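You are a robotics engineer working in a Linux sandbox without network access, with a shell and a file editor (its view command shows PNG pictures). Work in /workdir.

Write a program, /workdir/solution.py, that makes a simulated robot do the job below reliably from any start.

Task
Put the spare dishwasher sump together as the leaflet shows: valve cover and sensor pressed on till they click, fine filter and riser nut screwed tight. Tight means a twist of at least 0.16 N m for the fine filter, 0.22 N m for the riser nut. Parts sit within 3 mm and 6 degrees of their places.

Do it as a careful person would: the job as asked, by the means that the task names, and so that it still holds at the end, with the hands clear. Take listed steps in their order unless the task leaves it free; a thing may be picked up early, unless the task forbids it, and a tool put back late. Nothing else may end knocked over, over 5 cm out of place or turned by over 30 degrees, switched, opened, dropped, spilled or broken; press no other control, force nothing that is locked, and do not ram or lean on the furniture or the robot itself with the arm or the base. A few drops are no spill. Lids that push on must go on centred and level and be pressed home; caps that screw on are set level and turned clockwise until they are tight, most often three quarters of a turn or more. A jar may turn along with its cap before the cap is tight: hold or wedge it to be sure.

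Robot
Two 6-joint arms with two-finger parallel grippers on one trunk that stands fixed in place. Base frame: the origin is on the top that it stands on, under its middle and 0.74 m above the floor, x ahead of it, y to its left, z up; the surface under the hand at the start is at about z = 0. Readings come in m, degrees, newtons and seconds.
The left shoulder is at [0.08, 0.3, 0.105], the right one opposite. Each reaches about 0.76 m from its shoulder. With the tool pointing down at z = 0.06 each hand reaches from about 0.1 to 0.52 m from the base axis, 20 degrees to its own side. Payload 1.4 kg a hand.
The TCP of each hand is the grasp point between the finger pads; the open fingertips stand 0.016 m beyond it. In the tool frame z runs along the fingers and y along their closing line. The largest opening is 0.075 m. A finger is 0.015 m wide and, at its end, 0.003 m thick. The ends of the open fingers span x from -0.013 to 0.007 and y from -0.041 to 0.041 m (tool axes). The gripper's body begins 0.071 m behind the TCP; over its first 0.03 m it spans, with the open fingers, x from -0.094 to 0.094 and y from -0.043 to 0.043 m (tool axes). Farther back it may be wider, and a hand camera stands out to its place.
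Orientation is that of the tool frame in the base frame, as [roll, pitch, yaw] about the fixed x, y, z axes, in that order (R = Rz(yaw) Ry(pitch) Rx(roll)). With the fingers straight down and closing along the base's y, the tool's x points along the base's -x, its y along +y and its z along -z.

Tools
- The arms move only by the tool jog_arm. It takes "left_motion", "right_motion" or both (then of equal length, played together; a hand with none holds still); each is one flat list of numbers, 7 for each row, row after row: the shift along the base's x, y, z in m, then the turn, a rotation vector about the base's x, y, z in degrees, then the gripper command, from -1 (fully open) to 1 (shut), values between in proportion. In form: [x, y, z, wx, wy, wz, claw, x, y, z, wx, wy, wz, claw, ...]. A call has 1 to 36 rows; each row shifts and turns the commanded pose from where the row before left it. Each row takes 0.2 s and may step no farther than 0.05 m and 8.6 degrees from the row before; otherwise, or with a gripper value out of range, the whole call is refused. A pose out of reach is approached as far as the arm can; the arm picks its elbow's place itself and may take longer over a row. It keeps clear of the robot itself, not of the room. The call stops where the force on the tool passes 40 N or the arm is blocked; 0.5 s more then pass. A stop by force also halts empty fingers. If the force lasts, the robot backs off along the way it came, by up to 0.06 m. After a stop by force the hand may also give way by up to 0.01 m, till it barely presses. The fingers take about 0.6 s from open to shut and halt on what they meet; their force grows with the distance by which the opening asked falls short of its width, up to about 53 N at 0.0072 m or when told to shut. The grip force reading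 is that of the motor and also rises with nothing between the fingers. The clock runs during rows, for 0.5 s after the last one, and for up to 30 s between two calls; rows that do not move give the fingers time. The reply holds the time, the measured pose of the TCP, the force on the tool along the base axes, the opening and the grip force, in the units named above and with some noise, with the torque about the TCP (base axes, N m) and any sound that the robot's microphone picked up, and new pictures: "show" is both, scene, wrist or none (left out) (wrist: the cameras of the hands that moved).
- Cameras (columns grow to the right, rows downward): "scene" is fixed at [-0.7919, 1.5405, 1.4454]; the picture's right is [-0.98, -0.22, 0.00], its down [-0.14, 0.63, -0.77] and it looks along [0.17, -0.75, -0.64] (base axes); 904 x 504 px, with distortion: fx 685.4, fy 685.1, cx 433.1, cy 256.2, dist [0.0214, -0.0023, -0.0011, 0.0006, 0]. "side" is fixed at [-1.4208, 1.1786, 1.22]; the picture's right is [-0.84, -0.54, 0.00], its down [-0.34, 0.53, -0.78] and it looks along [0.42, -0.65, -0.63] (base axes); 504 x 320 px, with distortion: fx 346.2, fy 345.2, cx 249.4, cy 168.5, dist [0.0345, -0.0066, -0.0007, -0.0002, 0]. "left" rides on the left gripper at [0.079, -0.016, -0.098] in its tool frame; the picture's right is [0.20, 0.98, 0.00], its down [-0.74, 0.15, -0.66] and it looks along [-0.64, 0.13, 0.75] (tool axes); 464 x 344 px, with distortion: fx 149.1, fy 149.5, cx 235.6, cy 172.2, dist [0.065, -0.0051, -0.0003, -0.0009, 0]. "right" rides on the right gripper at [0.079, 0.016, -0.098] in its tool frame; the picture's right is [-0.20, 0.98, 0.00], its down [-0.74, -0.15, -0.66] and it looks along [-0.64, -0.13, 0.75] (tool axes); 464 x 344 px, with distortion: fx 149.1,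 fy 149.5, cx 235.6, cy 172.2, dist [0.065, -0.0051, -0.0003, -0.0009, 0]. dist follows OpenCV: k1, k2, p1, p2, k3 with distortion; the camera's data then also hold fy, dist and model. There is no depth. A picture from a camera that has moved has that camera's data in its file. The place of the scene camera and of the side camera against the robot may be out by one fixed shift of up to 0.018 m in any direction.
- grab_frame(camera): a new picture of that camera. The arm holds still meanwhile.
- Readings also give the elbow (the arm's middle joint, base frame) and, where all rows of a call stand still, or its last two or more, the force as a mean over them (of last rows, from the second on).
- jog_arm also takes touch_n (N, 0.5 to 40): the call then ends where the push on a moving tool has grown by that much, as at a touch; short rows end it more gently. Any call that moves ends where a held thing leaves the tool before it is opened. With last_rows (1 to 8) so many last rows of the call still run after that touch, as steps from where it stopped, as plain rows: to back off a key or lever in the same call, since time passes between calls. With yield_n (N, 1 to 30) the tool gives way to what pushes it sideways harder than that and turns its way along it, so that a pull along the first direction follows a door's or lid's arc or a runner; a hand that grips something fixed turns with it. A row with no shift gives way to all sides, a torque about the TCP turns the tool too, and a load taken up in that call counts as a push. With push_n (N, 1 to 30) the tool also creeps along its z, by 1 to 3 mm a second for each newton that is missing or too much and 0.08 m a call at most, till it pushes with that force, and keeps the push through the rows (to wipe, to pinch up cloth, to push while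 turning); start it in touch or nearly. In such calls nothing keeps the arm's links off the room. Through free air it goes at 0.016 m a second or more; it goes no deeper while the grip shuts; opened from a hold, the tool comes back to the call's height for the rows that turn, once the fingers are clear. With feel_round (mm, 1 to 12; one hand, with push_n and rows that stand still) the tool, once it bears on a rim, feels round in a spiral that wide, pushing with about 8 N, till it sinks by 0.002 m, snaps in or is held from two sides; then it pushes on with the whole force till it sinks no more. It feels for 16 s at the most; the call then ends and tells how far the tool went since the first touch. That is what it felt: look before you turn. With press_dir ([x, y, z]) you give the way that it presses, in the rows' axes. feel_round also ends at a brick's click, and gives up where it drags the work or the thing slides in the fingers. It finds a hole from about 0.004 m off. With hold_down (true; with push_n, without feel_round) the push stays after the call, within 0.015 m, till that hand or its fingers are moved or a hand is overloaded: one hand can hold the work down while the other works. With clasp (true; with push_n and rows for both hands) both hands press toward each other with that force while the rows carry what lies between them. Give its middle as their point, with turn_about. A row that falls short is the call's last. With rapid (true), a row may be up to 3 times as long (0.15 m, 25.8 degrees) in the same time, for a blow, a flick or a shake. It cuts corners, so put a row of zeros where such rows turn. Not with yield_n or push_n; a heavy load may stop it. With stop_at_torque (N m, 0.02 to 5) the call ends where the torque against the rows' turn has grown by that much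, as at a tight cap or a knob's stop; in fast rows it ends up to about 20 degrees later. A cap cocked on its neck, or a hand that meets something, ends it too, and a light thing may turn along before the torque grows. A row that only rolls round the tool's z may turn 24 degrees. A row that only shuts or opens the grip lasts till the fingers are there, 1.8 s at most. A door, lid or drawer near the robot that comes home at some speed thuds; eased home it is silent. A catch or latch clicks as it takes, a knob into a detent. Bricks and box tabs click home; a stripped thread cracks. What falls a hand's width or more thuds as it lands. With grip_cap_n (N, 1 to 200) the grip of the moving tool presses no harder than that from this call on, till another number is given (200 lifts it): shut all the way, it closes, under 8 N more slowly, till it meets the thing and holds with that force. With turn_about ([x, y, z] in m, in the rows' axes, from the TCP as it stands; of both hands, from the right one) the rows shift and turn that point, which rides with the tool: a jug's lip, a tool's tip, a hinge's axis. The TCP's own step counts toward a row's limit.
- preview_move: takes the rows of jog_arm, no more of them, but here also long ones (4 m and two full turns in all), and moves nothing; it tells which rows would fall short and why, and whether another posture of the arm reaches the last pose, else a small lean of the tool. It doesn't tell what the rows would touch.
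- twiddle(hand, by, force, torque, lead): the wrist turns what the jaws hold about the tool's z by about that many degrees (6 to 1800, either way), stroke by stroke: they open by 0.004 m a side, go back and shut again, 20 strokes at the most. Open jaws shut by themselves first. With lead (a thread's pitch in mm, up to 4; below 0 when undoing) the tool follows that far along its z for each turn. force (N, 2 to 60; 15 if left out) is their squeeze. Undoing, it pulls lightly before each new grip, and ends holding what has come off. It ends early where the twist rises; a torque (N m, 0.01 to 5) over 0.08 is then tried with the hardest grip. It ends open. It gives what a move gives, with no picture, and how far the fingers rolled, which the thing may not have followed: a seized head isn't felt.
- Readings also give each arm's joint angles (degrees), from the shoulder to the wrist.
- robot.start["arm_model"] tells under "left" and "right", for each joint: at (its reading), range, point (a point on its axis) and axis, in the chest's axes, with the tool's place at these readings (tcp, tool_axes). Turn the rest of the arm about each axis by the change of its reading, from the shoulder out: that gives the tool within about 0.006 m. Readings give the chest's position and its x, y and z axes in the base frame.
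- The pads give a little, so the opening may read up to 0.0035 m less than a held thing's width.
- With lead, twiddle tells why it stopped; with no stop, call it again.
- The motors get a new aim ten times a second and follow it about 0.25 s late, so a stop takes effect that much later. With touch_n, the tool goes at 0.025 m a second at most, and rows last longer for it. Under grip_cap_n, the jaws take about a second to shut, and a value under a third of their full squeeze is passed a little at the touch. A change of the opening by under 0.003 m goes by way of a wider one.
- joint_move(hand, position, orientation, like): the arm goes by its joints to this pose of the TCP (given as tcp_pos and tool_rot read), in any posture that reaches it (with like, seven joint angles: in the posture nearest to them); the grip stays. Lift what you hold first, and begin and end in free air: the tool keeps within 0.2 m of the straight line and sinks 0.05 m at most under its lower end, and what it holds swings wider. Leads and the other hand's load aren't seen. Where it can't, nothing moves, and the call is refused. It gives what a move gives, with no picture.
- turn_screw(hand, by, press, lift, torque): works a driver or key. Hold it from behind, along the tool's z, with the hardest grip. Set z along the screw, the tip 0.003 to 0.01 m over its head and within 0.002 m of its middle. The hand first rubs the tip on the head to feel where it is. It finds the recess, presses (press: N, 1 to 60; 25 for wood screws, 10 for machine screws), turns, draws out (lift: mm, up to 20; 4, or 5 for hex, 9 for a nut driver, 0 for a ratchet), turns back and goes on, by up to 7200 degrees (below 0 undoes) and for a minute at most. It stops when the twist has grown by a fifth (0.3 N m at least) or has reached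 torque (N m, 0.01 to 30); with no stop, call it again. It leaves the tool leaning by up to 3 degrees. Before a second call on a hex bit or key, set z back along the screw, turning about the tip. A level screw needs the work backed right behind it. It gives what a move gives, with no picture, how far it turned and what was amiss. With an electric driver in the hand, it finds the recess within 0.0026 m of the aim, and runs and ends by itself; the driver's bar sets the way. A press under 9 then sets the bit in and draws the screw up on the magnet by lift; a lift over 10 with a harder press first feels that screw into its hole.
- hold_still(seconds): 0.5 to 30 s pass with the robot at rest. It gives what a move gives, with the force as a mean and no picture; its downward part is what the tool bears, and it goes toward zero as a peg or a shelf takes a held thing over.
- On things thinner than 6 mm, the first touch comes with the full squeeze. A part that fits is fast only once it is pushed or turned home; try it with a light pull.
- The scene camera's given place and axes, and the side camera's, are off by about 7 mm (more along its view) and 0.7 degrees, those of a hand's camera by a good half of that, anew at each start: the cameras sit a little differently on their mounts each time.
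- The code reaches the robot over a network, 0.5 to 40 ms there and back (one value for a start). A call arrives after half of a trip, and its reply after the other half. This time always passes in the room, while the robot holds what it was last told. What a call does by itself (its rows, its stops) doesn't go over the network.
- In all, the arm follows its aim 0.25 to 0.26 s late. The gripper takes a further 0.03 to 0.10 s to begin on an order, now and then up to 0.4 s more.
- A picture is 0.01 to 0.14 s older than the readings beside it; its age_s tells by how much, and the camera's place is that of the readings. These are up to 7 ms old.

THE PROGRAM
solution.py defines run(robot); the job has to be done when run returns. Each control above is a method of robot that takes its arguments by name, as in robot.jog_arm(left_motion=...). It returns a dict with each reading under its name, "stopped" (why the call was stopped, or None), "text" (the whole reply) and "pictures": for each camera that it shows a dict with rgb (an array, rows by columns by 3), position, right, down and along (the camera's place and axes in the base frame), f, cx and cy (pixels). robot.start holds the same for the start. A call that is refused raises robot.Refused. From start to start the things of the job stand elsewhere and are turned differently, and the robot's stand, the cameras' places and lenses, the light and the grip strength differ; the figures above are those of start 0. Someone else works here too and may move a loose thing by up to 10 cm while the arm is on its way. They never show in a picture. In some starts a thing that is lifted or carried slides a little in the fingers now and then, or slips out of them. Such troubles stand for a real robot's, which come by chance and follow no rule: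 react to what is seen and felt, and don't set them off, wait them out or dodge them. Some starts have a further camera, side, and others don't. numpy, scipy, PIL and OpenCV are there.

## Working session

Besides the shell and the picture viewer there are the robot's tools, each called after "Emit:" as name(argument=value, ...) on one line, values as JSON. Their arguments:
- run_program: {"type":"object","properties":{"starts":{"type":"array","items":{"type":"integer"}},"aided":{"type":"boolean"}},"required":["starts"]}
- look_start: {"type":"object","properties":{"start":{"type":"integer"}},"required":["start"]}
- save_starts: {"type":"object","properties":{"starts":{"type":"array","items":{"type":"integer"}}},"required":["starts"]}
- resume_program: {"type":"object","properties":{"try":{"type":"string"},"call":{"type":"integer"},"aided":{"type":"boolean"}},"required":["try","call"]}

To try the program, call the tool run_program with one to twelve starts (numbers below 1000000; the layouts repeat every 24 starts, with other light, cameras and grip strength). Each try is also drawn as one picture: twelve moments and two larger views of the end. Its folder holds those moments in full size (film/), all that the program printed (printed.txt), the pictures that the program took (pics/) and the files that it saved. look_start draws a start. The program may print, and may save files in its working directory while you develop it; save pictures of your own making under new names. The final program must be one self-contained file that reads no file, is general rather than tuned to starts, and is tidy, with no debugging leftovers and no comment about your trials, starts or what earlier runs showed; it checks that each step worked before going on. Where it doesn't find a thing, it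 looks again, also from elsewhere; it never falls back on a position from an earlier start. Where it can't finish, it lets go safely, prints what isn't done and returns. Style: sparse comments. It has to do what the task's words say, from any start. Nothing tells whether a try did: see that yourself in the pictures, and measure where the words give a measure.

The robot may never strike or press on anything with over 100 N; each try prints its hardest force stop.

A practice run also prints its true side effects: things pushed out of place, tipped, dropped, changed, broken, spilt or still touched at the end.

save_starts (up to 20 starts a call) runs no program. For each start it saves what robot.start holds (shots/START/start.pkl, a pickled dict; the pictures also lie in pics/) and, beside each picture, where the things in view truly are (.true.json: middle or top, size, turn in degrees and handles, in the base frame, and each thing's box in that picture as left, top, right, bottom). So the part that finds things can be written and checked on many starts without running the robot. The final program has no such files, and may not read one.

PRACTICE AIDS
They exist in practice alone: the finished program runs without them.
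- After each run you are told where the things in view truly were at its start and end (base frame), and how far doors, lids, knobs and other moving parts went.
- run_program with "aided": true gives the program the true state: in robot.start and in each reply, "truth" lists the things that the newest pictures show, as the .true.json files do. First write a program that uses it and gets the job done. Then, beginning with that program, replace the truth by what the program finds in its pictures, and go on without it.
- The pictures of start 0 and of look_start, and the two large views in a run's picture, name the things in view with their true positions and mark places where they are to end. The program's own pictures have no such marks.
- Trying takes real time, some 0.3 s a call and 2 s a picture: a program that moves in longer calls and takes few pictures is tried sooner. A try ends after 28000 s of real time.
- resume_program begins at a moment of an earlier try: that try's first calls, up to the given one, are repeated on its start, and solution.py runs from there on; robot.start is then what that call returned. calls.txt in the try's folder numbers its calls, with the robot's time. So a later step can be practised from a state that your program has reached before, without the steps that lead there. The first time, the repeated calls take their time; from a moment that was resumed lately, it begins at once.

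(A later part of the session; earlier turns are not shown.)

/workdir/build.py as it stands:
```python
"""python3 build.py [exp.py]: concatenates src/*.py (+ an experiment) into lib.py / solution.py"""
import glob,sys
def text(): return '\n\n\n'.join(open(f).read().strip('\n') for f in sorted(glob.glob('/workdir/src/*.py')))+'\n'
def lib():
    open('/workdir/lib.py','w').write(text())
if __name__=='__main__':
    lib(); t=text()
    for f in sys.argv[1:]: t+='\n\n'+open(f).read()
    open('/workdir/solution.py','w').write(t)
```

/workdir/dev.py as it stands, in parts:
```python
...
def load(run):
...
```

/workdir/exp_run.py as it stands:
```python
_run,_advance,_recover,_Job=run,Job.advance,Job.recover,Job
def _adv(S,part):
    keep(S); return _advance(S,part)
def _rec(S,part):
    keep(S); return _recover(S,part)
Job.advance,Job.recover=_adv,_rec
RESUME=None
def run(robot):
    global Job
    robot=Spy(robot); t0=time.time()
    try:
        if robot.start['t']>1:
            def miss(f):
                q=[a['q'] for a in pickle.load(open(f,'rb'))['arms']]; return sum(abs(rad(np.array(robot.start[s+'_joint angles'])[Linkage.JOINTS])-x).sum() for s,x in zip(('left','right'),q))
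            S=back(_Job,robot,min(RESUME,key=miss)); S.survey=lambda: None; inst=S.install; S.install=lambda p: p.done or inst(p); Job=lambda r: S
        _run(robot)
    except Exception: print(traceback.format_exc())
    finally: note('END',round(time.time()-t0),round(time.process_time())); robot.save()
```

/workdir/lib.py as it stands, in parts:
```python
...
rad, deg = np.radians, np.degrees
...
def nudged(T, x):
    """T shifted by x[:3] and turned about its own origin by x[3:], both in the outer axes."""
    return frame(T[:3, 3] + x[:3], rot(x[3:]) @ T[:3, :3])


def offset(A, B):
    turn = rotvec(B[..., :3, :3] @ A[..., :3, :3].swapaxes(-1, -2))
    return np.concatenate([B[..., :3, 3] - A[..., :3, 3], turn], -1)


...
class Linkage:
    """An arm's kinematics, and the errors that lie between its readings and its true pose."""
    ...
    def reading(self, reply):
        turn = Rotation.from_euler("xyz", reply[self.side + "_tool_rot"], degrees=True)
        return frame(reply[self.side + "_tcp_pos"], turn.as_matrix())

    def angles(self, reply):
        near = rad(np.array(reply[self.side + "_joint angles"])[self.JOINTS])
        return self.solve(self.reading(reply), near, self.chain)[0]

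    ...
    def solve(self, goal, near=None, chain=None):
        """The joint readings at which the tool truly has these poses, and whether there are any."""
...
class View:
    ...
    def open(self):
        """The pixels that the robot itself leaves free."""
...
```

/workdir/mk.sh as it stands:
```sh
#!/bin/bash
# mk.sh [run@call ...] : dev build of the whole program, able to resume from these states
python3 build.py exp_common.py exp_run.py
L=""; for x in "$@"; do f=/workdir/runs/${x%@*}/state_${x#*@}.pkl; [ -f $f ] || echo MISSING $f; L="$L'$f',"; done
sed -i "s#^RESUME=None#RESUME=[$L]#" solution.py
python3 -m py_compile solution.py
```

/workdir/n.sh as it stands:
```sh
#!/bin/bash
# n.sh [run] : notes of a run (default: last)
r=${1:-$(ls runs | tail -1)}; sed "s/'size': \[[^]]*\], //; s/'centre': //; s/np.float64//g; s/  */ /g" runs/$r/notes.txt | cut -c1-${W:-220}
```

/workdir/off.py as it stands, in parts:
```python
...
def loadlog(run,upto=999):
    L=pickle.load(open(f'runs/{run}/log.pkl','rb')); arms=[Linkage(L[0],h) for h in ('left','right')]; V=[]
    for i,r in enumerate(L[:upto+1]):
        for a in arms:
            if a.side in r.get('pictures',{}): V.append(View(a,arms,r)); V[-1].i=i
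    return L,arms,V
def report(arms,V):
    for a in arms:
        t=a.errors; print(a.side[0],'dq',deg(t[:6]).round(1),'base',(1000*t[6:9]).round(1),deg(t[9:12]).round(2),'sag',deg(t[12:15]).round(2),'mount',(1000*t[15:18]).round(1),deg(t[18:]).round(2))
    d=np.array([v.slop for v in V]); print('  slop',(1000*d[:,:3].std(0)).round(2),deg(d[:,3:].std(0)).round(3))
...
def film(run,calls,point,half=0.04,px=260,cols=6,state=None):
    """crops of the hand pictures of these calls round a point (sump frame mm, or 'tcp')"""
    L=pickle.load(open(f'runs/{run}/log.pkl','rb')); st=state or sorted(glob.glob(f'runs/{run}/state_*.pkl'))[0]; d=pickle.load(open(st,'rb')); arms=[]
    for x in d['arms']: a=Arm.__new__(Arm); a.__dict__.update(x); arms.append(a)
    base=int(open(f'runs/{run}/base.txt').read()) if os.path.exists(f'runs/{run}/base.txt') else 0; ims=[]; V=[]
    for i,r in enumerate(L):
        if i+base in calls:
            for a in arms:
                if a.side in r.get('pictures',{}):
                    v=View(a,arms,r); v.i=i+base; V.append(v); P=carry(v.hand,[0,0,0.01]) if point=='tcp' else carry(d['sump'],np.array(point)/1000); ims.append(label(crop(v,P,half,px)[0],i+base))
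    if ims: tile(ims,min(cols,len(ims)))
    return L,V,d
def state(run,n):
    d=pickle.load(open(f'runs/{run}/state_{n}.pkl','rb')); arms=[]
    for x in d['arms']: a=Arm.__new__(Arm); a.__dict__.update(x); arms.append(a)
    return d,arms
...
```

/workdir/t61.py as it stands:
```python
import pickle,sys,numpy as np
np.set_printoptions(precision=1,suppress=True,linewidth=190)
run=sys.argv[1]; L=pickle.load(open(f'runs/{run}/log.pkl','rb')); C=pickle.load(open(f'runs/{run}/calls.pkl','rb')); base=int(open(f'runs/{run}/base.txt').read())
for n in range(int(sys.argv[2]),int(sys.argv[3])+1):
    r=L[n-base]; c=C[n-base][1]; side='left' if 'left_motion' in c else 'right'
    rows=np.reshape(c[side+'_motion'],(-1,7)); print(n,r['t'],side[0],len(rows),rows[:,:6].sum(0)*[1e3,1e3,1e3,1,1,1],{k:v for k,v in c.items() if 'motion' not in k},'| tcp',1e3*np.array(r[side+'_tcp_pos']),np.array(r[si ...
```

```bash
cd /workdir && W=200 ./n.sh 034_start149 | grep -v " peck \| more " | awk '$1>=85' | cut -c1-170 | grep -v "spot .*0\.[0-3][0-9]* 0" | head -130
```

```text
87 grip 0.0145 28.1 [ 0.7 -0.4 -0. 2.6 -4.5 4.8]
89 inhand 0.42 [ 0.1 -0.5 -0. 1.1 0.2 0.3] 0.0145 (array([16.6, -1.7, 0.6]), 3)
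91 inhand 0.83 [-0.1 -0.1 0.4 -0.1 0.6 0. ] 0.0145 (array([16.4, -2.2, 1.4]), 2)
91 sump 0.95 [-1.2 1. -0.1 1. 1. 2.8]
96 in [ 0.2 -0.7 -0.8 2.5 -1.7 -2.9] [3.5 4.5 0.6]
99 sump 0.95 [ 0. 0.1 -0.2 -0.6 0.6 -0.7]
99 place valve ball 1 [-0.1 -0.5 0.1 1.6 -0.3 -0. ] {[0.269, 0.139, 0.048], 'tilt': 18} 0.75
99 KEEP
99 KEEP
101 hover water sensor 0 [ 0. 0.2 -0. -0. -0. 0. ]
107 spot water sensor 0 [ 65. -168. 0.] 0.78 0.95 0.9997
107 find water sensor (array([ 65.6, -168.6, 9.5]), (0.00014620982750333214))
107 KEEP
110 hover water sensor 0.72 [-0.1 -0.5 -0. -0.1 0.1 0. ]
116 TROUBLE water sensor an arm would have met the robot itself
116 KEEP
120 find_sump 0.92 [-1.5 0.1 -0.4 2.3 5.6 0.4]
126 spot water sensor 0 [ 65. -168. 0.] 0.83 0.95 0.9975
126 find water sensor (array([ 66.3, -168.6, 9.5]), (0.0033084200296867104))
126 KEEP
127 TROUBLE water sensor an arm would have met the robot itself
127 KEEP
131 find_sump 0.94 [ 1.4 -0.8 0.1 0.6 -3.7 -3. ]
137 spot water sensor 0 [ 65. -168. 0.] 0.79 0.95 0.9994
137 find water sensor (array([ 65.7, -168.7, 9.5]), (0.0003883619149960074))
137 KEEP
138 TROUBLE water sensor an arm would have met the robot itself
138 KEEP
142 find_sump 0.94 [-1.8 0.9 0.4 -0.6 -0. 5.1]
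148 spot water sensor 0 [ 65. -168. 0.] 0.87 0.94 0.9988
148 find water sensor (array([ 66.1, -168.6, 9.5]), (0.0011856524647604857))
148 KEEP
150 hover water sensor 0.71 [-1. -0.4 -0. -0.1 0.1 0. ]
152 down [ 0.3 -0.2 -0.9 -0.2 2.2 -2.6]
153 grip 0.0145 31.2 [ 0. -0.4 -0.6 -0.2 2.2 -4.3]
155 inhand 0.71 [ -1.2 0.4 0.5 -4.7 -56. 0.3] 0.0145 (array([15.7, -2.9, 0.7]), 0)
157 inhand 0.45 [ 0.9 -0.1 0.2 24.1 45.3 0.1] 0.0145 (array([14.7, -1.3, -0.4]), 3)
157 sump 0.89 [ 2. -0.1 0.3 -0.1 -1.9 -1.6]
166 sump 0.84 [ 0.8 0.4 0.1 -1.3 -2.4 0.5]
166 place water sensor 0.58 [-0.7 0.1 1.6 0.9 -3.4 -0. ] {[0.27, 0.093, 0.052], 'tilt': 0} 0.97
166 KEEP
172 press [ 0.2 -1.4 -3.4 -4.2 -6.4 -0.9] [ 1. -0.3 10.3] snap
174 sump 0.93 [ 1.4 -0.2 -0.4 -0.3 1.8 -0.7]
174 place water sensor 0.51 [ 0.1 0. 1. 2. 8.5 -0. ] {[0.27, 0.094, 0.051], 'tilt': 0} 0.97
174 KEEP
177 hover valve cover 0.91 [0.2 1.8 0.1 0. 0. 0. ]
181 down [-1.3 0.1 -1.7 -5.6 6.4 3.5]
183 grip 0.0281 36.8 [-0.1 0. 0.9 1.4 -0.5 0.8]
185 inhand 0.92 [ 1.8 -0.2 0. 5.4 29.8 0.3] 0.0281 (array([16.6, -2.5, 0.2]), 1)
186 DROP valve cover [ 336.1 -149.1 107.4]
188 TROUBLE valve cover it has slipped out of the fingers
188 KEEP
194 find_sump 0.66 [ 0.9 -0.2 0.9 -5.8 -5.8 0.9]
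200 spot valve cover 0 [ 335. -153. 4.] 0.65 0.99 0.9976
200 find valve cover (array([ 336.1, -151.2, 12. ]), (0.003126297947973715))
200 KEEP
203 hover valve cover 0.82 [ 0.8 -6.6 0.1 0. 0. -0. ]
209 down [ -7.7 16.2 -16.3 102.8 54.3 8.1]
211 STOP stopped in row 4 (left hand): the force on the tool passed its limit at 40 N (the readings are from after the stop); the commanded pose is now the measured one
214 TROUBLE valve cover the fingers missed it
214 KEEP
230 STOP stopped in row 11 (left hand): the force on the tool passed its limit at 47 N (the readings are from after the stop); the commanded pose is now the measured one
230 TROUBLE valve cover the left arm met something on its way
230 KEEP
236 find_sump 0.86 [-0.5 0. -0.7 1.5 3.5 -0.4]
242 spot fine filter 0 [ 197. -162. 4.] 0.75 0.71 1
242 spot valve cover 0 [ 329. -207. 0.] 0.82 0.99 0.9999
242 find valve cover (array([ 328.6, -205.4, 12.1]), (2.8148646507952976e-05))
242 KEEP
244 hover valve cover 0.82 [-0.8 1.1 -0.1 -0.1 -0. 0. ]
246 down [ 0.1 0.1 -0.1 2.2 -0.9 0.4]
247 grip 0.0284 35.7 [ 0.5 0.2 0.7 2.2 -2.7 -3.4]
247 wedged
250 inhand 0.33 [-0.7 0.1 -0.2 -2.6 4.8 0.1] 0.0284 (array([16.5, -3.6, 0.2]), 0)
252 inhand 0.97 [ 0.9 0.3 -0.9 9.6 -52.9 -0.9] 0.0284 (array([16.2, -2.9, -1. ]), 0)
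255 setdown [ 0. -0.2 1.6 0.7 1.2 2.1] valve cover {[0.176, 0.057, 0.009], 'tilt': 2}
257 KEEP
260 hover valve cover 0.85 [ 1.6 -0.8 0.1 -0. 0.1 -0. ]
264 down [-1.2 1.4 -1.4 0.9 0.9 -0.5]
268 grip 0.0281 36 [-0.3 -0.5 0.3 -3.9 -0.7 1.2]
270 inhand 0.68 [ 1.1 0.3 -1.2 -6.5 -37. 0. ] 0.0281 (array([14.2, -2. , -0.5]), 0)
272 inhand 0.93 [ 0.2 -0.3 -0.4 2.6 -16.2 -0.2] 0.0281 (array([15.9, -2.5, -0.4]), 1)
272 sump 0.93 [ 0.8 0.8 -0.6 0.3 0.2 0.2]
281 sump 0.92 [ 0.3 0.5 -0.1 0.6 1.4 -4.6]
281 place valve cover 0.87 [ 0.4 0.3 0.9 2.3 3.2 -0. ] {[0.269, 0.14, 0.053], 'tilt': 0} 0.96
281 KEEP
288 press [ 0. -0.7 -2.1 -7.3 1. 0.2] [0.3 1.5 8.8] snap
290 sump 0.93 [ 0.4 0.2 -0.4 0.6 1.7 -4.8]
290 place valve cover 0.83 [ 0.2 -0.1 0.8 -0.6 -4. -0. ] {[0.269, 0.14, 0.051], 'tilt': 0} 0.95
290 KEEP
292 hover sieve plate 0.83 [-0.7 -0.1 -0.1 -0.7 0.1 9.5]
294 down [ 1. -0.3 0.9 -3.9 2.1 -5. ]
297 grip 0.0096 57.1 [-0.1 -0. -0. -3. -3.2 0.3]
299 inhand 0.75 [-0.1 0.3 -0.6 -8.2 -0.2 3.6] 0.0096 (array([16.5, -1.9, 0. ]), 1)
300 DROP sieve plate [271.9 319.8 136.4]
302 TROUBLE sieve plate it has slipped out of the fingers
302 KEEP
309 find_sump 0.86 [ 0.3 0.1 -0. 4.6 0.4 -1.9]
346 find sieve plate None
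346 TROUBLE sieve plate the sieve plate is nowhere to be seen
346 KEEP
351 find_sump 0.71 [ 0.6 0. 0.8 -3.2 -3.1 -0.5]
386 find sieve plate None
386 TROUBLE sieve plate the sieve plate is nowhere to be seen
386 KEEP
391 find_sump 0.9 [-1.3 0.3 -1. 2.2 6.8 3. ]
426 find sieve plate None
426 TROUBLE sieve plate the sieve plate is nowhere to be seen
426 KEEP
431 find_sump 0.88 [ 0.4 -0.3 0.2 -1.6 -3.6 -1.4]
466 find sieve plate None
466 TROUBLE sieve plate the sieve plate is nowhere to be seen
466 KEEP
471 find_sump 0.86 [ 0.3 -0.1 0. 1.9 -0.5 -0.2]
506 find sieve plate None
506 TROUBLE sieve plate the sieve plate is nowhere to be seen
507 END 1747 139
```

```bash
cd /workdir && python3 t61.py 034_start149 200 231 | cut -c1-260; python3 - <<'E'
import pickle
L=pickle.load(open('runs/034_start149/log.pkl','rb'))
for n in list(range(200,232))+[116,127,138]:
    t=[l for l in L[n]['text'].split('\n') if not l.startswith(('left_','right_','t:','chest','truth')) and 'joints allow' not in l]
    if t: print(n,[x[:250] for x in t], L[n]['left_joint angles'], L[n]['right_joint angles'])
E
```

```text
200 432.5 r 1 [0. 0. 0. 0. 0. 0.] {'show': 'wrist'} | tcp [ 340.6 -103.    80.5] [179.2   0.8 -80.7] F [0.9 0.2 0.8] w 9.9/9.9 0.0  
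201 437.9 r 21 [-114.4 -285.1  122.3   11.8  -22.  -128.7] {} | tcp [ 226.6 -388.3  202.1] [179.4  22.4 149.5] F [1.6 0.5 1.2] w 9.9/9.9 0.1  
202 445.9 l 31 [ 109.5 -579.7 -140.8   10.    23.2 -201.3] {} | tcp [ 330.8 -173.4   70.7] [168.1  -1.8   7.1] F [-2.5  4.3 -0.6] w 42.3/42.0 0.0  
203 446.6 l 1 [0. 0. 0. 0. 0. 0.] {'show': 'wrist'} | tcp [ 331.1 -173.4   71.5] [168.   -1.8   7.1] F [ 1.   0.1 -0.2] w 42.3/42.0 0.1  
204 447.8 l 1 [ 0.2 -3.8 -7.1  1.6  0.7 -0.1] {} | tcp [ 342.7 -199.6   77.4] [163.4  -3.4   7.1] F [-3.5  5.8 -2.9] w 42.3/42.0 0.0  
205 448.8 l 2 [ -7.5  12.6 -13.6   5.1   2.4  -0. ] {} | tcp [ 354.8 -227.7   93.1] [156.6  -6.1   7.6] F [-8.5 16.  -1. ] w 42.3/42.0 0.3  
206 450.1 l 7 [-18.6  37.4 -28.7  10.9   5.5   0. ] {} | tcp [ 351.4 -218.7   71.2] [160.4  -5.5   7.4] F [-8.  15.7 -4.4] w 42.3/42.0 0.2  
207 451.2 l 5 [-15.   28.5 -10.7   7.7   4.5  -0. ] {} | tcp [ 340.7 -203.2   55.2] [165.   -3.    6.8] F [ 0.4 -1.5 -2.1] w 42.3/42.0 0.0  
208 452.0 l 2 [-6.2 15.   1.2  4.   2.   0.1] {} | tcp [ 337.8 -196.7   61.7] [165.7  -2.7   6.6] F [ 0.7 -3.4  0.8] w 42.3/42.0 0.0  
209 453.0 l 5 [ -6.1  15.2 -18.3   5.4   2.5   0.3] {'touch_n': 7} | tcp [ 339.5 -197.6   63.9] [165.   -3.3   6.6] F [0.9 0.8 1. ] w 42.3/42.0 0.1 stopped in row 2 (left hand): the force on the tool changed  
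210 454.6 l 5 [ -7.8  16.1 -20.5   6.    3.2   0.4] {} | tcp [ 354.1 -225.8   86.2] [157.7  -6.2   7.7] F [-2.8  5.6  2.4] w 42.3/42.0 0.0  
211 455.7 l 8 [-22.4  44.3 -42.8  12.8   7.1  -0.1] {} | tcp [ 357.8 -229.7   75.2] [157.4  -7.5   8. ] F [ 1.3 -4.3  0.3] w 42.3/42.0 0.0 stopped in row 4 (left hand): the force on the tool passed i 
212 457.9 l 8 [-26.1  48.2 -31.8  12.9   8.4  -0.2] {} | tcp [ 348.5 -219.7   68.4] [160.2  -4.2   7. ] F [-4.7  7.8 -0.3] w 42.3/42.0 0.0  
213 459.7 l 7 [-16.8  38.2 -25.   10.7   4.7   0.2] {} | tcp [ 340.2 -201.9   49.1] [165.7  -2.6   6.4] F [-0.6 -1.4  2.3] w 42.3/42.0 0.0  
214 461.9 l 2 [0. 0. 0. 0. 0. 0.] {'grip_cap_n': 40} | tcp [ 342.9 -201.4   58.6] [164.9  -3.3   6.9] F [ 1.3 -3.9  5.4] w 0.0/0.0 0.1  
215 463.0 l 2 [0. 0. 0. 0. 0. 0.] {} | tcp [ 341.4 -197.3   57.9] [165.6  -3.1   7. ] F [-2.3  4.8  0.8] w 9.9/9.0 0.4  
216 465.1 l 31 [-120.3  602.7  157.9   -6.6  -24.4  201.6] {} | tcp [ 341.6 -197.2   58.4] [165.6  -3.1   7.1] F [-2.4  3.6  0.2] w 9.9/9.0 0.1  
217 467.2 l 31 [-120.5  602.6  157.4   -7.2  -23.8  201.5] {} | tcp [ 338.3 -195.7   56.8] [166.3  -2.9   6.9] F [ 2.  -3.9  2.3] w 9.9/9.0 0.0  
218 470.1 l 31 [-117.2  601.1  159.    -6.5  -25.5  201.7] {} | tcp [ 335.8 -186.7   54.8] [167.9  -2.    6.8] F [ 2.2 -2.6 -0.6] w 9.9/9.0 0.2  
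219 472.0 l 31 [-114.7  592.1  161.    -7.2  -26.6  201.8] {} | tcp [ 334.9 -186.5   58.2] [167.7  -2.    6.8] F [-0.9  1.4 -2.1] w 9.9/9.0 0.1  
220 474.0 l 31 [-113.8  591.9  157.6   -8.   -25.4  201.7] {} | tcp [ 333.3 -182.3   57.2] [168.5  -1.6   6.8] F [ 2.4 -2.3 -2.2] w 9.9/9.0 0.2  
221 475.9 l 31 [-112.2  587.7  158.6   -5.   -29.3  201.8] {} | tcp [ 333.1 -181.1   62. ] [168.3  -1.7   6.8] F [ 2.3 -4.3 -1.1] w 9.9/9.0 0.0  
222 477.9 l 31 [-112.   586.5  153.8   -5.1  -28.9  201.8] {} | tcp [ 330.1 -177.1   66.4] [168.7  -1.6   6.8] F [ 1.1 -0.2 -2.4] w 9.9/9.0 0.1  
223 479.9 l 31 [-109.   582.5  149.4   -9.2  -25.6  201.7] {} | tcp [ 328.4 -173.7   68.4] [169.1  -1.5   6.8] F [ 0.7 -1.9 -1.3] w 9.9/9.0 0.1  
224 481.8 l 32 [-107.3  579.1  147.4  -10.2  -25.3  201.6] {} | tcp [ 329.4 -174.7   73.1] [168.5  -1.7   6.8] F [-2.   2.8 -3.3] w 9.9/9.0 0.0  
225 483.8 l 31 [-108.3  580.1  142.7   -9.8  -24.8  201.6] {} | tcp [ 326.9 -170.5   77.3] [168.9  -1.5   6.8] F [ 0.4 -1.1 -2. ] w 9.9/9.0 0.0  
226 485.5 l 32 [-105.8  575.9  138.5  -61.    40.6  186.2] {} | tcp [ 328.  -171.5   81.2] [168.2  -1.8   6.8] F [ 0.4 -1.4 -1.7] w 9.9/9.0 0.0  
227 487.1 l 25 [ 28.9 587.1  48.2  -9.2  12.9 133.3] {} | tcp [ 326.7 -169.4   82.6] [168.6  -1.7   6.8] F [-2.   3.9 -3.1] w 9.9/9.0 0.1  
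228 488.5 l 27 [-132.7  594.2   46.8  -11.    11.6  153.4] {} | tcp [ 326.3 -168.5   89.5] [168.1  -1.9   6.8] F [ 0.2  1.  -1.3] w 9.9/9.0 0.1  
229 490.1 l 36 [ -11.6  561.9  265.4 -107.6   31.3  220.7] {} | tcp [ 323.3 -163.3   90.5] [168.9  -1.6   6.7] F [ 0.6 -4.  -1.2] w 9.9/9.0 0.0  
230 492.9 l 11 [-176.7   81.6 -223.1  -28.5   23.1   55.5] {} | tcp [ 199.5 -152.4   66.8] [113.5  39.3  24.9] F [0.3 3.  5.6] w 9.9/9.0 0.1 stopped in row 11 (left hand): the force on the tool passed  
231 498.9 l 26 [ 21.6 557.8 149.  -13.6  49.9 140. ] {} | tcp [205.9 408.4 195.9] [-171.3   29.3 -144.4] F [ 0.7 -1.3 -0.7] w 9.9/9.0 0.1  
206 ['left hand out of reach, approached as far as the arm can: row 3 (row 3: joint 4 at its end (1 is at the shoulder); short by 0.009 m and 3.0 degrees)'] [64.4, 61.5, 0.0, 28.2, 70.0, 88.9, -109.0] [-28.1, -25.8, 0.0, 106.6, 76.8, 90.4, 2.1]
207 ['left hand out of reach, approached as far as the arm can: row 3 (row 3: joint 4 at its end (1 is at the shoulder); short by 0.01 m and 3.0 degrees)'] [64.4, 61.3, 0.0, 30.4, 73.1, 88.0, -108.9] [-28.1, -25.8, 0.0, 106.6, 76.8, 90.3, 2.1]
208 ['left hand out of reach, approached as far as the arm can: row 1 (row 1: joint 4 at its end (1 is at the shoulder); short by 0.003 m and 1.0 degrees)'] [64.3, 59.5, 0.0, 32.1, 74.1, 87.8, -109.2] [-28.1, -25.8, 0.0, 106.6, 76.8, 90.3, 2.1]
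209 ["stopped in row 2 (left hand): the force on the tool changed by as much as was asked; the commanded pose now lies on the row's line, as far along as the tool got"] [64.3, 58.4, 0.0, 34.0, 72.4, 88.2, -109.3] [-28.1, -25.7, 0.0, 106.6, 76.8, 90.4, 2.1]
211 ['stops so far: 1, the hardest at 40 N', 'stopped in row 4 (left hand): the force on the tool passed its limit at 40 N (the readings are from after the stop); the commanded pose is now the measured one'] [64.6, 61.0, 0.0, 29.8, 65.4, 90.0, -108.9] [-28.1, -25.7, 0.0, 106.6, 76.8, 90.4, 2.1]
212 ['stops so far: 1, the hardest at 40 N'] [64.3, 61.5, 0.0, 28.5, 69.9, 87.6, -109.0] [-28.1, -25.7, 0.0, 106.6, 76.8, 90.4, 2.1]
213 ['left hand out of reach, approached as far as the arm can: row 6 (row 6: joint 4 at its end (1 is at the shoulder); short by 0.004 m and 2.0 degrees)', 'stops so far: 1, the hardest at 40 N'] [64.3, 61.8, 0.0, 30.6, 73.3, 87.7, -109.4] [-28.1, -25.7, 0.0, 106.6, 76.8, 90.4, 2.1]
214 ['stops so far: 1, the hardest at 40 N'] [64.2, 60.8, 0.0, 30.6, 73.3, 88.2, -109.1] [-28.1, -25.7, 0.0, 106.6, 76.8, 90.4, 2.1]
215 ['stops so far: 1, the hardest at 40 N'] [64.2, 59.9, 0.0, 32.2, 73.3, 88.2, -109.0] [-28.1, -25.7, 0.0, 106.6, 76.8, 90.4, 2.1]
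216 ['left hand out of reach, approached as far as the arm can: row 1 (row 1: joint 4 at its end (1 is at the shoulder); short by 0.007 m and 0.0 degrees)', 'stops so far: 1, the hardest at 40 N'] [64.1, 59.9, 0.0, 32.1, 73.4, 88.2, -109.0] [-28.1, -25.7, 0.0, 106.6, 76.8, 90.4, 2.1]
217 ['left hand out of reach, approached as far as the arm can: row 1 (row 1: joint 4 at its end (1 is at the shoulder); short by 0.007 m and 0.0 degrees)', 'stops so far: 1, the hardest at 40 N'] [64.4, 59.8, 0.0, 32.5, 73.8, 88.3, -108.9] [-28.1, -25.7, 0.0, 106.6, 76.8, 90.4, 2.1]
218 ['left hand out of reach, approached as far as the arm can: row 1 (row 1: joint 4 at its end (1 is at the shoulder); short by 0.007 m and 0.0 degrees)', 'stops so far: 1, the hardest at 40 N'] [64.1, 58.7, 0.0, 34.5, 74.7, 87.9, -109.1] [-28.1, -25.7, 0.0, 106.6, 76.8, 90.4, 2.1]
219 ['left hand out of reach, approached as far as the arm can: row 1 (row 1: joint 4 at its end (1 is at the shoulder); short by 0.007 m and 0.0 degrees)', 'stops so far: 1, the hardest at 40 N'] [64.2, 58.2, 0.0, 34.7, 74.8, 87.9, -109.0] [-28.1, -25.7, 0.0, 106.6, 76.8, 90.4, 2.1]
220 ['left hand out of reach, approached as far as the arm can: row 1 (row 1: joint 4 at its end (1 is at the shoulder); short by 0.007 m and 0.0 degrees)', 'stops so far: 1, the hardest at 40 N'] [64.1, 57.8, 0.0, 35.6, 75.2, 87.8, -109.1] [-28.1, -25.7, 0.0, 106.6, 76.8, 90.4, 2.1]
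221 ['left hand out of reach, approached as far as the arm can: row 1 (row 1: joint 4 at its end (1 is at the shoulder); short by 0.007 m and 0.0 degrees)', 'stops so far: 1, the hardest at 40 N'] [64.1, 57.0, 0.0, 36.0, 75.4, 87.8, -109.1] [-28.1, -25.7, 0.0, 106.6, 76.8, 90.4, 2.1]
222 ['left hand out of reach, approached as far as the arm can: row 1 (row 1: joint 4 at its end (1 is at the shoulder); short by 0.008 m and 0.0 degrees)', 'stops so far: 1, the hardest at 40 N'] [64.1, 55.9, 0.0, 37.1, 75.9, 87.8, -109.0] [-28.1, -25.7, 0.0, 106.6, 76.8, 90.4, 2.1]
223 ['left hand out of reach, approached as far as the arm can: row 1 (row 1: joint 4 at its end (1 is at the shoulder); short by 0.008 m and 0.0 degrees)', 'stops so far: 1, the hardest at 40 N'] [64.2, 55.0, 0.0, 38.0, 76.2, 87.8, -109.0] [-28.1, -25.7, 0.0, 106.6, 76.8, 90.4, 2.1]
224 ['left hand out of reach, approached as far as the arm can: row 1 (row 1: joint 4 at its end (1 is at the shoulder); short by 0.008 m and 0.0 degrees)', 'stops so far: 1, the hardest at 40 N'] [64.1, 54.7, 0.0, 37.7, 76.1, 87.8, -109.0] [-28.1, -25.7, 0.0, 106.6, 76.8, 90.4, 2.1]
225 ['left hand out of reach, approached as far as the arm can: row 1 (row 1: joint 4 at its end (1 is at the shoulder); short by 0.008 m and 0.0 degrees)', 'stops so far: 1, the hardest at 40 N'] [64.2, 53.6, 0.0, 38.8, 76.7, 87.8, -109.0] [-28.1, -25.7, 0.0, 106.6, 76.8, 90.4, 2.1]
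226 ['left hand out of reach, approached as far as the arm can: row 1 (row 1: joint 4 at its end (1 is at the shoulder); short by 0.008 m and 0.0 degrees)', 'stops so far: 1, the hardest at 40 N'] [64.1, 53.3, 0.0, 38.4, 76.6, 87.8, -109.0] [-28.1, -25.7, 0.0, 106.6, 76.8, 90.4, 2.1]
227 ['left hand out of reach, approached as far as the arm can: row 1 (row 1: joint 4 at its end (1 is at the shoulder); short by 0.008 m and 0.0 degrees)', 'stops so far: 1, the hardest at 40 N'] [64.1, 52.7, 0.0, 39.1, 76.7, 87.8, -109.0] [-28.1, -25.7, 0.0, 106.6, 76.8, 90.4, 2.1]
228 ['left hand out of reach, approached as far as the arm can: row 1 (row 1: joint 4 at its end (1 is at the shoulder); short by 0.009 m and 0.0 degrees)', 'stops so far: 1, the hardest at 40 N'] [64.2, 51.9, 0.0, 39.2, 77.0, 87.9, -109.0] [-28.1, -25.7, 0.0, 106.6, 76.8, 90.4, 2.1]
229 ['left hand out of reach, approached as far as the arm can: row 1 (row 1: joint 4 at its end (1 is at the shoulder); short by 0.008 m and 0.0 degrees)', 'stops so far: 1, the hardest at 40 N'] [64.2, 50.8, 0.0, 40.7, 77.4, 87.9, -109.0] [-28.1, -25.7, 0.0, 106.6, 76.8, 90.4, 2.1]
230 ['stops so far: 2, the hardest at 47 N', 'stopped in row 11 (left hand): the force on the tool passed its limit at 47 N (the readings are from after the stop); the commanded pose is now the measured one'] [75.2, 14.7, 0.0, 138.4, -45.1, 85.0, -49.9] [-28.1, -25.7, 0.0, 106.6, 76.8, 90.4, 2.1]
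231 ['stops so far: 2, the hardest at 47 N'] [-47.1, -32.8, 0.0, 113.3, 72.3, 75.8, -10.3] [-28.1, -25.7, 0.0, 106.6, 76.8, 90.4, 2.1]
116 ["right hand out of reach, approached as far as the arm can: row 1 (row 1: the arm would meet the robot's body; short by 0.008 m and 0.0 degrees)"] [-36.3, -30.6, 0.0, 107.3, 73.5, 85.4, -4.5] [67.6, -22.0, 0.0, 140.8, 61.8, 88.4, 36.3]
127 ["right hand out of reach, approached as far as the arm can: row 27 (row 27: the arm would meet the robot's body; short by 0.004 m and 0.0 degrees)"] [-36.2, -30.6, 0.0, 107.4, 73.5, 85.4, -4.5] [96.9, -29.6, 0.0, 137.4, 72.2, 88.6, -66.3]
138 ["right hand out of reach, approached as far as the arm can: row 35 (row 35: the arm would meet the robot's body; short by 0.012 m and 0.0 degrees)"] [-36.2, -30.6, 0.0, 107.4, 73.5, 85.4, -4.5] [61.3, -29.5, 0.0, 138.0, 71.7, 88.7, 66.9]
```

```bash
cd /workdir && python3 - <<'E'
import pickle,numpy as np
L=pickle.load(open('runs/034_start149/log.pkl','rb'))
print(L[0]['arm_model']['left']['range'])
for n in list(range(201,215))+[229,230]:
    r=L[n]; print(n,r['t'],r['left_joint angles'],r['left_elbow'],r['left_contact_force'],r['left_wrist_torque'],[(t['name'][:8],t['centre']) for t in r.get('truth',[]) if t['name'] in('beige parts tray','fine filter','valve cover')])
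E
ls runs/034_start149/film runs/034_start149/pics | head -30; cat runs/034_start149/calls.txt | sed -n 200,206p | cut -c1-200
```

```text
[[-148.0, 173.0], [-88.0, 118.0], [0.0, 0.0], [2.0, 175.0], [-88.0, 88.0], [2.0, 178.0], [-118.0, 118.0]]
201 437.9 [-36.6, -30.1, 0.0, 106.9, 73.7, 84.7, -4.6] [-0.0301, 0.2329, 0.3328] [0.3, 0.7, 0.3] [0.01, 0.01, -0.03] [('valve co', [0.352, -0.154, 0.012]), ('fine fil', [0.244, -0.111, 0.038]), ('beige pa', [0.305, -0.086, 0.007])]
202 445.9 [63.9, 53.4, 0.0, 40.8, 73.9, 87.8, -108.9] [0.1621, 0.0919, 0.2629] [-2.5, 4.3, -0.6] [-0.05, 0.0, -0.04] [('valve co', [0.352, -0.154, 0.012]), ('fine fil', [0.244, -0.111, 0.038]), ('beige pa', [0.305, -0.086, 0.007])]
203 446.6 [63.9, 53.3, 0.0, 40.8, 73.9, 87.8, -108.9] [0.1621, 0.0919, 0.2629] [1.0, 0.1, -0.2] [-0.01, 0.02, 0.01] [('valve co', [0.352, -0.154, 0.012]), ('fine fil', [0.244, -0.111, 0.038]), ('beige pa', [0.305, -0.086, 0.007])]
204 447.8 [64.0, 58.1, 0.0, 31.9, 73.2, 87.8, -109.1] [0.167, 0.0811, 0.245] [-3.5, 5.8, -2.9] [-0.32, -0.14, -0.04] [('valve co', [0.352, -0.154, 0.012]), ('fine fil', [0.244, -0.111, 0.038]), ('beige pa', [0.305, -0.086, 0.007])]
205 448.8 [64.3, 61.1, 0.0, 25.4, 69.5, 88.2, -109.0] [0.169, 0.0741, 0.233] [-8.5, 16.0, -1.0] [-0.71, -0.31, 0.04] [('valve co', [0.354, -0.157, 0.013]), ('fine fil', [0.244, -0.111, 0.038]), ('beige pa', [0.305, -0.086, 0.007])]
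206 450.1 [64.4, 61.5, 0.0, 28.2, 70.0, 88.9, -109.0] [0.169, 0.0731, 0.231] [-8.0, 15.7, -4.4] [-0.9, -0.49, 0.03] [('valve co', [0.354, -0.157, 0.013]), ('fine fil', [0.244, -0.111, 0.038]), ('beige pa', [0.305, -0.086, 0.007])]
207 451.2 [64.4, 61.3, 0.0, 30.4, 73.1, 88.0, -108.9] [0.1689, 0.0729, 0.2321] [0.4, -1.5, -2.1] [-0.75, -0.36, 0.06] [('valve co', [0.353, -0.157, 0.012]), ('fine fil', [0.244, -0.111, 0.038]), ('beige pa', [0.305, -0.086, 0.007])]
208 452.0 [64.3, 59.5, 0.0, 32.1, 74.1, 87.8, -109.2] [0.1671, 0.077, 0.2388] [0.7, -3.4, 0.8] [-0.52, -0.24, 0.01] [('valve co', [0.35, -0.15, 0.012]), ('fine fil', [0.244, -0.111, 0.038]), ('beige pa', [0.305, -0.086, 0.007])]
209 453.0 [64.3, 58.4, 0.0, 34.0, 72.4, 88.2, -109.3] [0.1659, 0.0791, 0.243] [0.9, 0.8, 1.0] [0.0, -0.03, 0.01] [('valve co', [0.348, -0.146, 0.012]), ('fine fil', [0.244, -0.111, 0.038]), ('beige pa', [0.305, -0.086, 0.007])]
210 454.6 [64.4, 61.4, 0.0, 26.1, 69.5, 88.8, -108.9] [0.1689, 0.0731, 0.2318] [-2.8, 5.6, 2.4] [-0.48, -0.2, 0.02] [('valve co', [0.361, -0.163, 0.012]), ('fine fil', [0.244, -0.111, 0.038]), ('beige pa', [0.305, -0.086, 0.007])]
211 455.7 [64.6, 61.0, 0.0, 29.8, 65.4, 90.0, -108.9] [0.1679, 0.0732, 0.2331] [1.3, -4.3, 0.3] [-0.07, -0.07, 0.03] [('valve co', [0.363, -0.166, 0.012]), ('fine fil', [0.244, -0.111, 0.038]), ('beige pa', [0.305, -0.086, 0.007])]
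212 457.9 [64.3, 61.5, 0.0, 28.5, 69.9, 87.6, -109.0] [0.1691, 0.0729, 0.2312] [-4.7, 7.8, -0.3] [-0.48, -0.22, 0.02] [('valve co', [0.363, -0.165, 0.012]), ('fine fil', [0.244, -0.111, 0.038]), ('beige pa', [0.305, -0.086, 0.007])]
213 459.7 [64.3, 61.8, 0.0, 30.6, 73.3, 87.7, -109.4] [0.17, 0.072, 0.2299] [-0.6, -1.4, 2.3] [-0.57, -0.25, 0.04] [('valve co', [0.36, -0.155, 0.012]), ('fine fil', [0.244, -0.111, 0.038]), ('beige pa', [0.305, -0.086, 0.007])]
214 461.9 [64.2, 60.8, 0.0, 30.6, 73.3, 88.2, -109.1] [0.1689, 0.074, 0.2338] [1.3, -3.9, 5.4] [-0.44, -0.13, 0.02] [('valve co', [0.363, -0.169, 0.012]), ('fine fil', [0.244, -0.111, 0.038]), ('beige pa', [0.305, -0.086, 0.007])]
229 490.1 [64.2, 50.8, 0.0, 40.7, 77.4, 87.9, -109.0] [0.1579, 0.0979, 0.2721] [0.6, -4.0, -1.2] [-0.51, -0.26, -0.02] [('valve co', [0.356, -0.154, 0.012]), ('fine fil', [0.244, -0.111, 0.038]), ('beige pa', [0.305, -0.086, 0.007])]
230 492.9 [75.2, 14.7, 0.0, 138.4, -45.1, 85.0, -49.9] [0.0821, 0.2159, 0.3601] [0.3, 3.0, 5.6] [1.11, -0.2, 0.0] [('valve co', [0.345, -0.207, 0.012]), ('fine fil', [0.205, -0.17, 0.039]), ('beige pa', [0.291, -0.141, 0.007])]
runs/034_start149/film:
00_0s.png
01_51s.png
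02_78s.png
03_139s.png
04_193s.png
05_273s.png
06_348s.png
07_499s.png
08_686s.png
09_898s.png
10_997s.png
11_1123s.png

runs/034_start149/pics:
000_left.json
000_left.png
000_right.json
000_right.png
000_scene.json
000_scene.png
000_side.json
000_side.png
002_left.json
002_left.png
002_right.json
002_right.png
005_left.json
005_left.png
005_right.json
200 432.5 s jog_arm
201 437.9 s jog_arm
202 445.9 s jog_arm
203 446.6 s jog_arm
204 447.8 s jog_arm
205 448.8 s jog_arm
206 450.1 s jog_arm
```

View /workdir/runs/034_start149/film.png

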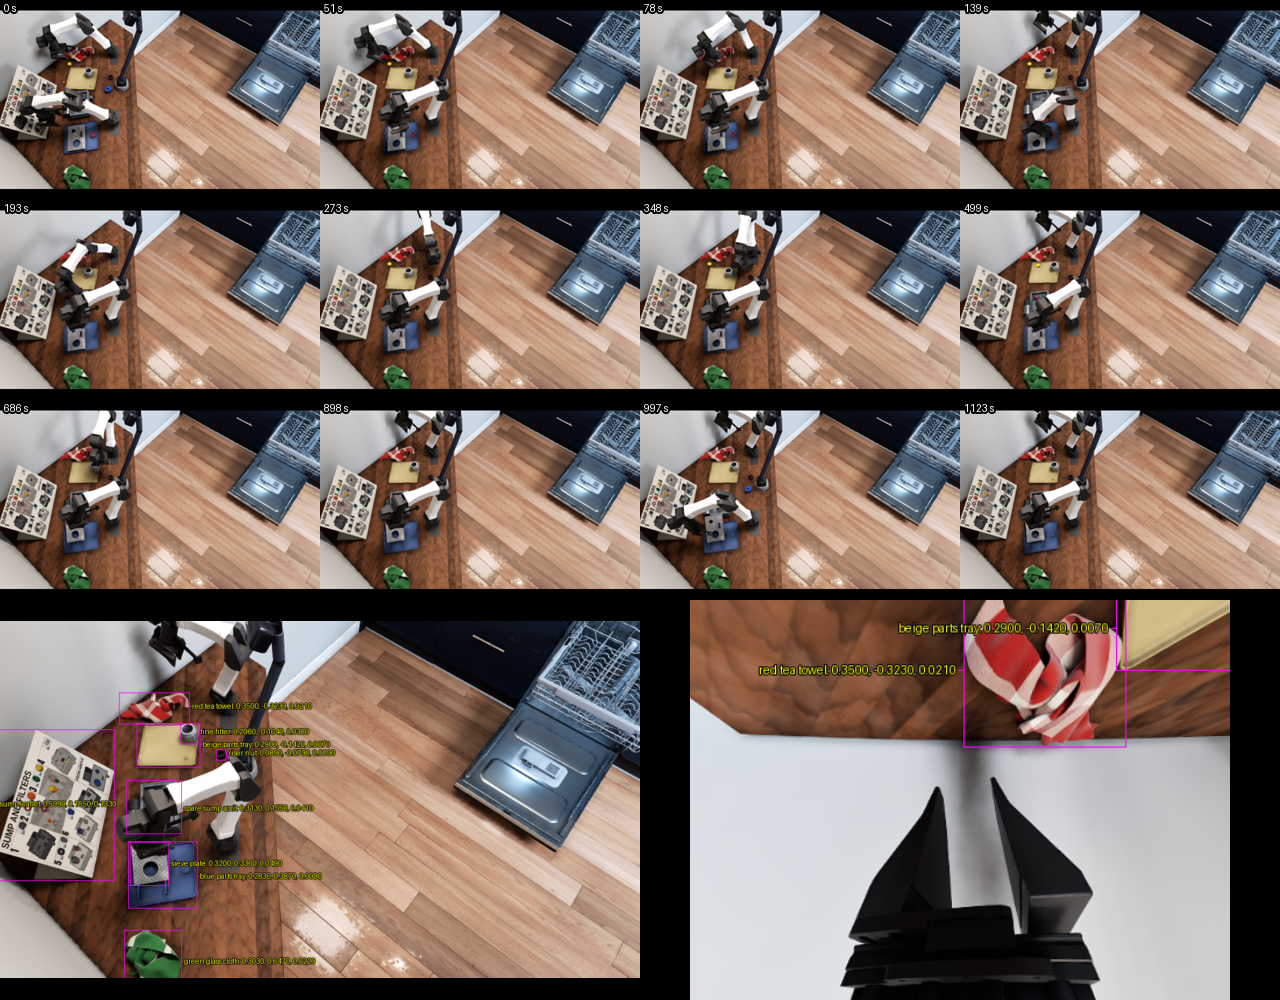

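```bash
cd /workdir && cat > t88.py <<'E'
from off import *
np.set_printoptions(precision=1)
run,side,a,b=sys.argv[1],sys.argv[2],int(sys.argv[3]),int(sys.argv[4])
L=pickle.load(open(f'runs/{run}/log.pkl','rb')); C=pickle.load(open(f'runs/{run}/calls.pkl','rb')); arm=Linkage(L[0],side); T=arm.reading(L[0])
for n in range(1,b+1):
    c=C[n][1]
    if side+'_motion' not in c: continue
    for r in np.reshape(c[side+'_motion'],(-1,7)): T=nudged(T,np.r_[r[:3],rad(r[3:6])])
    odd=''
    if L[n]['stopped'] or 'out of reach' in L[n]['text'] or 'push_n' in c: T=arm.reading(L[n]); odd='reset'
    if n>=a:
        q=arm.angles(L[n]); qc,f=arm.solve(T,q,arm.chain); print(n,odd,deg(q),deg(qc-q),f,1000*offset(arm.reading(L[n]),T))
d,arms=state(run,sorted(int(s.split('_')[-1][:-4]) for s in glob.glob(f'runs/{run}/state_*.pkl'))[0]); report(arms,[type('V',(),{'slop':np.zeros(6)})])
E
python3 t88.py 034_start149 left 150 206 | cut -c1-200
```

```text
168  [ 45.    8.3 101.6  61.9  87.8  15.7] [ 0.   0.5  0.  -0.1 -0.  -0.1] True [ 0.1 -0.3 -2.4  4.3  4.3 -2.4]
169  [ 45.3   8.7 101.9  61.8  87.8  15.6] [-0.1  0.3 -0.2  0.  -0.  -0.2] True [ 0.7 -0.1 -0.8  2.1  2.  -2. ]
170  [ 45.2   8.9 101.5  62.2  87.8  15.6] [-0.1  0.   0.1 -0.2 -0.1 -0.2] True [ 0.6 -0.1 -0.4 -2.5 -0.9 -1.8]
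171  [ 45.4   8.8 103.4  59.9  87.7  15.7] [-0.2  0.1  0.2 -0.4 -0.1 -0.3] True [ 1.2  0.5 -1.3 -1.4 -0.9 -1.2]
172 reset [ 45.5   8.9 104.3  58.6  87.9  15.8] [0. 0. 0. 0. 0. 0.] True [0. 0. 0. 0. 0. 0.]
173  [45.1  8.8 99.2 64.8 87.8 15.5] [ 0.1 -0.7 -2.5  2.7 -0.   0. ] True [-0.8 -0.1 14.7 -6.3 -6.1 -1.5]
174  [45.2  8.7 99.1 64.9 87.8 15.5] [-0.  -0.6 -2.5  2.7 -0.  -0. ] True [-0.4  0.4 14.  -5.5 -4.6  0.2]
175  [-37.  -29.9 106.7  73.6  84.5  -4.9] [ 0.4  0.6 -3.2  2.1  0.8  0.6] True [-1.1 -0.4 11.9  9.3 -1.8  8.5]
202  [  63.9   53.3   41.    73.9   87.8 -108.9] [-0.1  0.7 -5.5  4.2 -0.5 -0.1] True [ -0.5  -0.5  18.2 -12.5   2.2  -2.5]
203  [  63.9   53.2   41.    73.9   87.8 -109. ] [-0.   0.8 -5.5  4.2 -0.4 -0.1] True [ -0.8  -0.5  17.4 -10.8   2.4  -2.4]
204  [  64.    58.1   31.9   73.2   87.8 -109.1] [ 0.   2.8 -8.4 11.7 -0.3  0. ] True [-12.2  21.9   4.4  93.5  52.1  -1.4]
205  [  64.3   60.6   26.2   69.1   88.2 -109. ] [ -0.1  10.7 -21.5  29.6  -0.7   0.1] False [-31.8  62.6 -24.9 293.3 155.1  -0.3]
206 reset [  64.4   61.2   28.7   69.8   88.9 -109. ] [0. 0. 0. 0. 0. 0.] True [0. 0. 0. 0. 0. 0.]
l dq [ 0.  -0.6  0.1  6.   1.5 -1.4] base [14.7 -4.3 -3.7] [ 0.8 -0.2 -0. ] sag [0.1 0.3 0.5] mount [ 2.8 -2.  -5.8] [-0.4  0.2  0. ]
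r dq [ 0.1 -0.3  0.7 -0.7  0.7 -0.8] base [-14.7   4.3  -2.7] [-0.  -0.8  0.1] sag [0.1 0.  0.4] mount [-2.4 -1.   7.9] [ 0.1  0.1 -0. ]
  slop [0. 0. 0.] [0. 0. 0.]
```

```bash
cd /workdir && cat > solution.py <<'E'
import numpy as np, pickle
def run(robot):
    out=[robot.start]
    for cam in ('scene','side','left'):
        try: out.append(robot.grab_frame(camera=cam))
        except Exception as e: print(cam,e)
    for k in range(3):
        r=robot.hold_still(seconds=1); print(r['left_joint angles'],r['left_contact_force'],r['left_wrist_torque'])
    r=robot.preview_move(left_motion=[0,0,0,0,0,0,0]); print(r['text'][:600])
E
```

```text
(no output)
```

Emit:
resume_program(try="034_start149", call=205, aided=true)

```text
start 149: the program ran to its end; ended at 453 s after 7 calls; force stops 1, the hardest at 40 N; side effects: smp hat is still touched; picture: runs/035_start149/film.png
truly, at the start (base frame, m): spare sump unit middle [0.313, 0.155, 0.041], turned -86.0 degrees; valve ball middle [0.442, -0.06, 0.008], turned -93.0 degrees; riser seal middle [0.204, 0.382, 0.016], turned -86.0 degrees; sieve plate middle [0.311, 0.39, 0.026], turned -86.0 degrees; coarse strainer middle [0.101, 0.038, 0.025], turned 145.0 degrees; valve cover middle [0.413, -0.229, 0.008], turned -144.0 degrees; water sensor middle [0.04, -0.132, 0.01], turned 134.0 degrees; fine filter middle [0.244, -0.111, 0.038], turned -56.0 degrees; riser nut middle [0.089, -0.079, 0.009], turned 117.0 degrees; red tea towel middle [0.35, -0.323, 0.021], its own corners [[0.225, -0.327, 0.001], [0.316, -0.373, 0.001], [0.49, -0.273, 0.001], [0.38, -0.37, 0.023]], 19% lying open; blue parts tray middle [0.281, 0.388, 0.008], turned -86.0 degrees; beige parts tray middle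 [0.305, -0.086, 0.007], turned -97.0 degrees; sump leaflet middle [0.599, 0.165, 0.133], turned -93.0 degrees; green glass cloth middle [0.303, 0.647, 0.022], its own corners [[0.358, 0.699, 0.007], [0.318, 0.6, 0.001], [0.367, 0.617, 0.032], [0.238, 0.773, 0.001]], 25% lying open
truly, at the end (base frame, m): spare sump unit middle [0.313, 0.155, 0.041], turned -86.0 degrees; valve ball middle [0.269, 0.139, 0.048], turned -66.0 degrees; riser seal middle [0.319, 0.107, 0.057], turned -173.0 degrees; sieve plate middle [0.312, 0.39, 0.026], turned -85.0 degrees; coarse strainer middle [0.101, 0.038, 0.025], turned 145.0 degrees; valve cover middle [0.356, -0.16, 0.012], turned -148.0 degrees; water sensor middle [0.27, 0.094, 0.051], turned -101.0 degrees; fine filter middle [0.244, -0.111, 0.038], turned -56.0 degrees; riser nut middle [0.089, -0.079, 0.009], turned 117.0 degrees; beige parts tray middle [0.305, -0.086, 0.007], turned -97.0 degrees; red tea towel middle [0.35, -0.323, 0.021], its own corners [[0.225, -0.327, 0.001], [0.316, -0.373, 0.001], [0.49, -0.273, 0.001], [0.38, -0.37, 0.023]], 19% lying open; sump leaflet middle [0.599, 0.165, 0.133], turned -93.0 degrees; teal parts tray middle [0.311, -0.149, -0.395], turned -90.0 degrees
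[64.3, 60.9, 0.0, 30.6, 65.7, 89.3, -108.9] [2.5, -5.0, -0.1] [-0.05, -0.03, -0.01]
[64.3, 60.7, 0.0, 30.3, 68.0, 89.1, -108.9] [2.9, -5.4, 1.6] [0.07, 0.05, 0.01]
[64.3, 60.6, 0.0, 30.3, 67.9, 89.1, -108.9] [3.6, -5.6, 2.7] [0.06, 0.07, 0.0]
every row is in reach
```

```bash
cd /workdir; ./mk.sh; ls runs/035_start149/pics runs/035_start149/film; python3 - <<'E'
import cv2,glob,numpy as np
fs=sorted(glob.glob('runs/035_start149/pics/*.png')); print(fs)
ims=[cv2.imread(f) for f in fs if 'scene' in f or 'left' in f]
a=[cv2.resize(im,(int(im.shape[1]*600/im.shape[0]),600)) for im in ims[-2:]]
cv2.imwrite('v/a.png',np.hstack(a))
E
```

```text
runs/035_start149/film:
00_0s.png
01_18s.png
02_56s.png
03_78s.png
04_106s.png
05_146s.png
06_183s.png
07_216s.png
08_273s.png
09_330s.png
10_418s.png
11_453s.png

runs/035_start149/pics:
243_scene.json
243_scene.png
244_side.json
244_side.png
245_left.json
245_left.png
['runs/035_start149/pics/243_scene.png', 'runs/035_start149/pics/244_side.png', 'runs/035_start149/pics/245_left.png']
```

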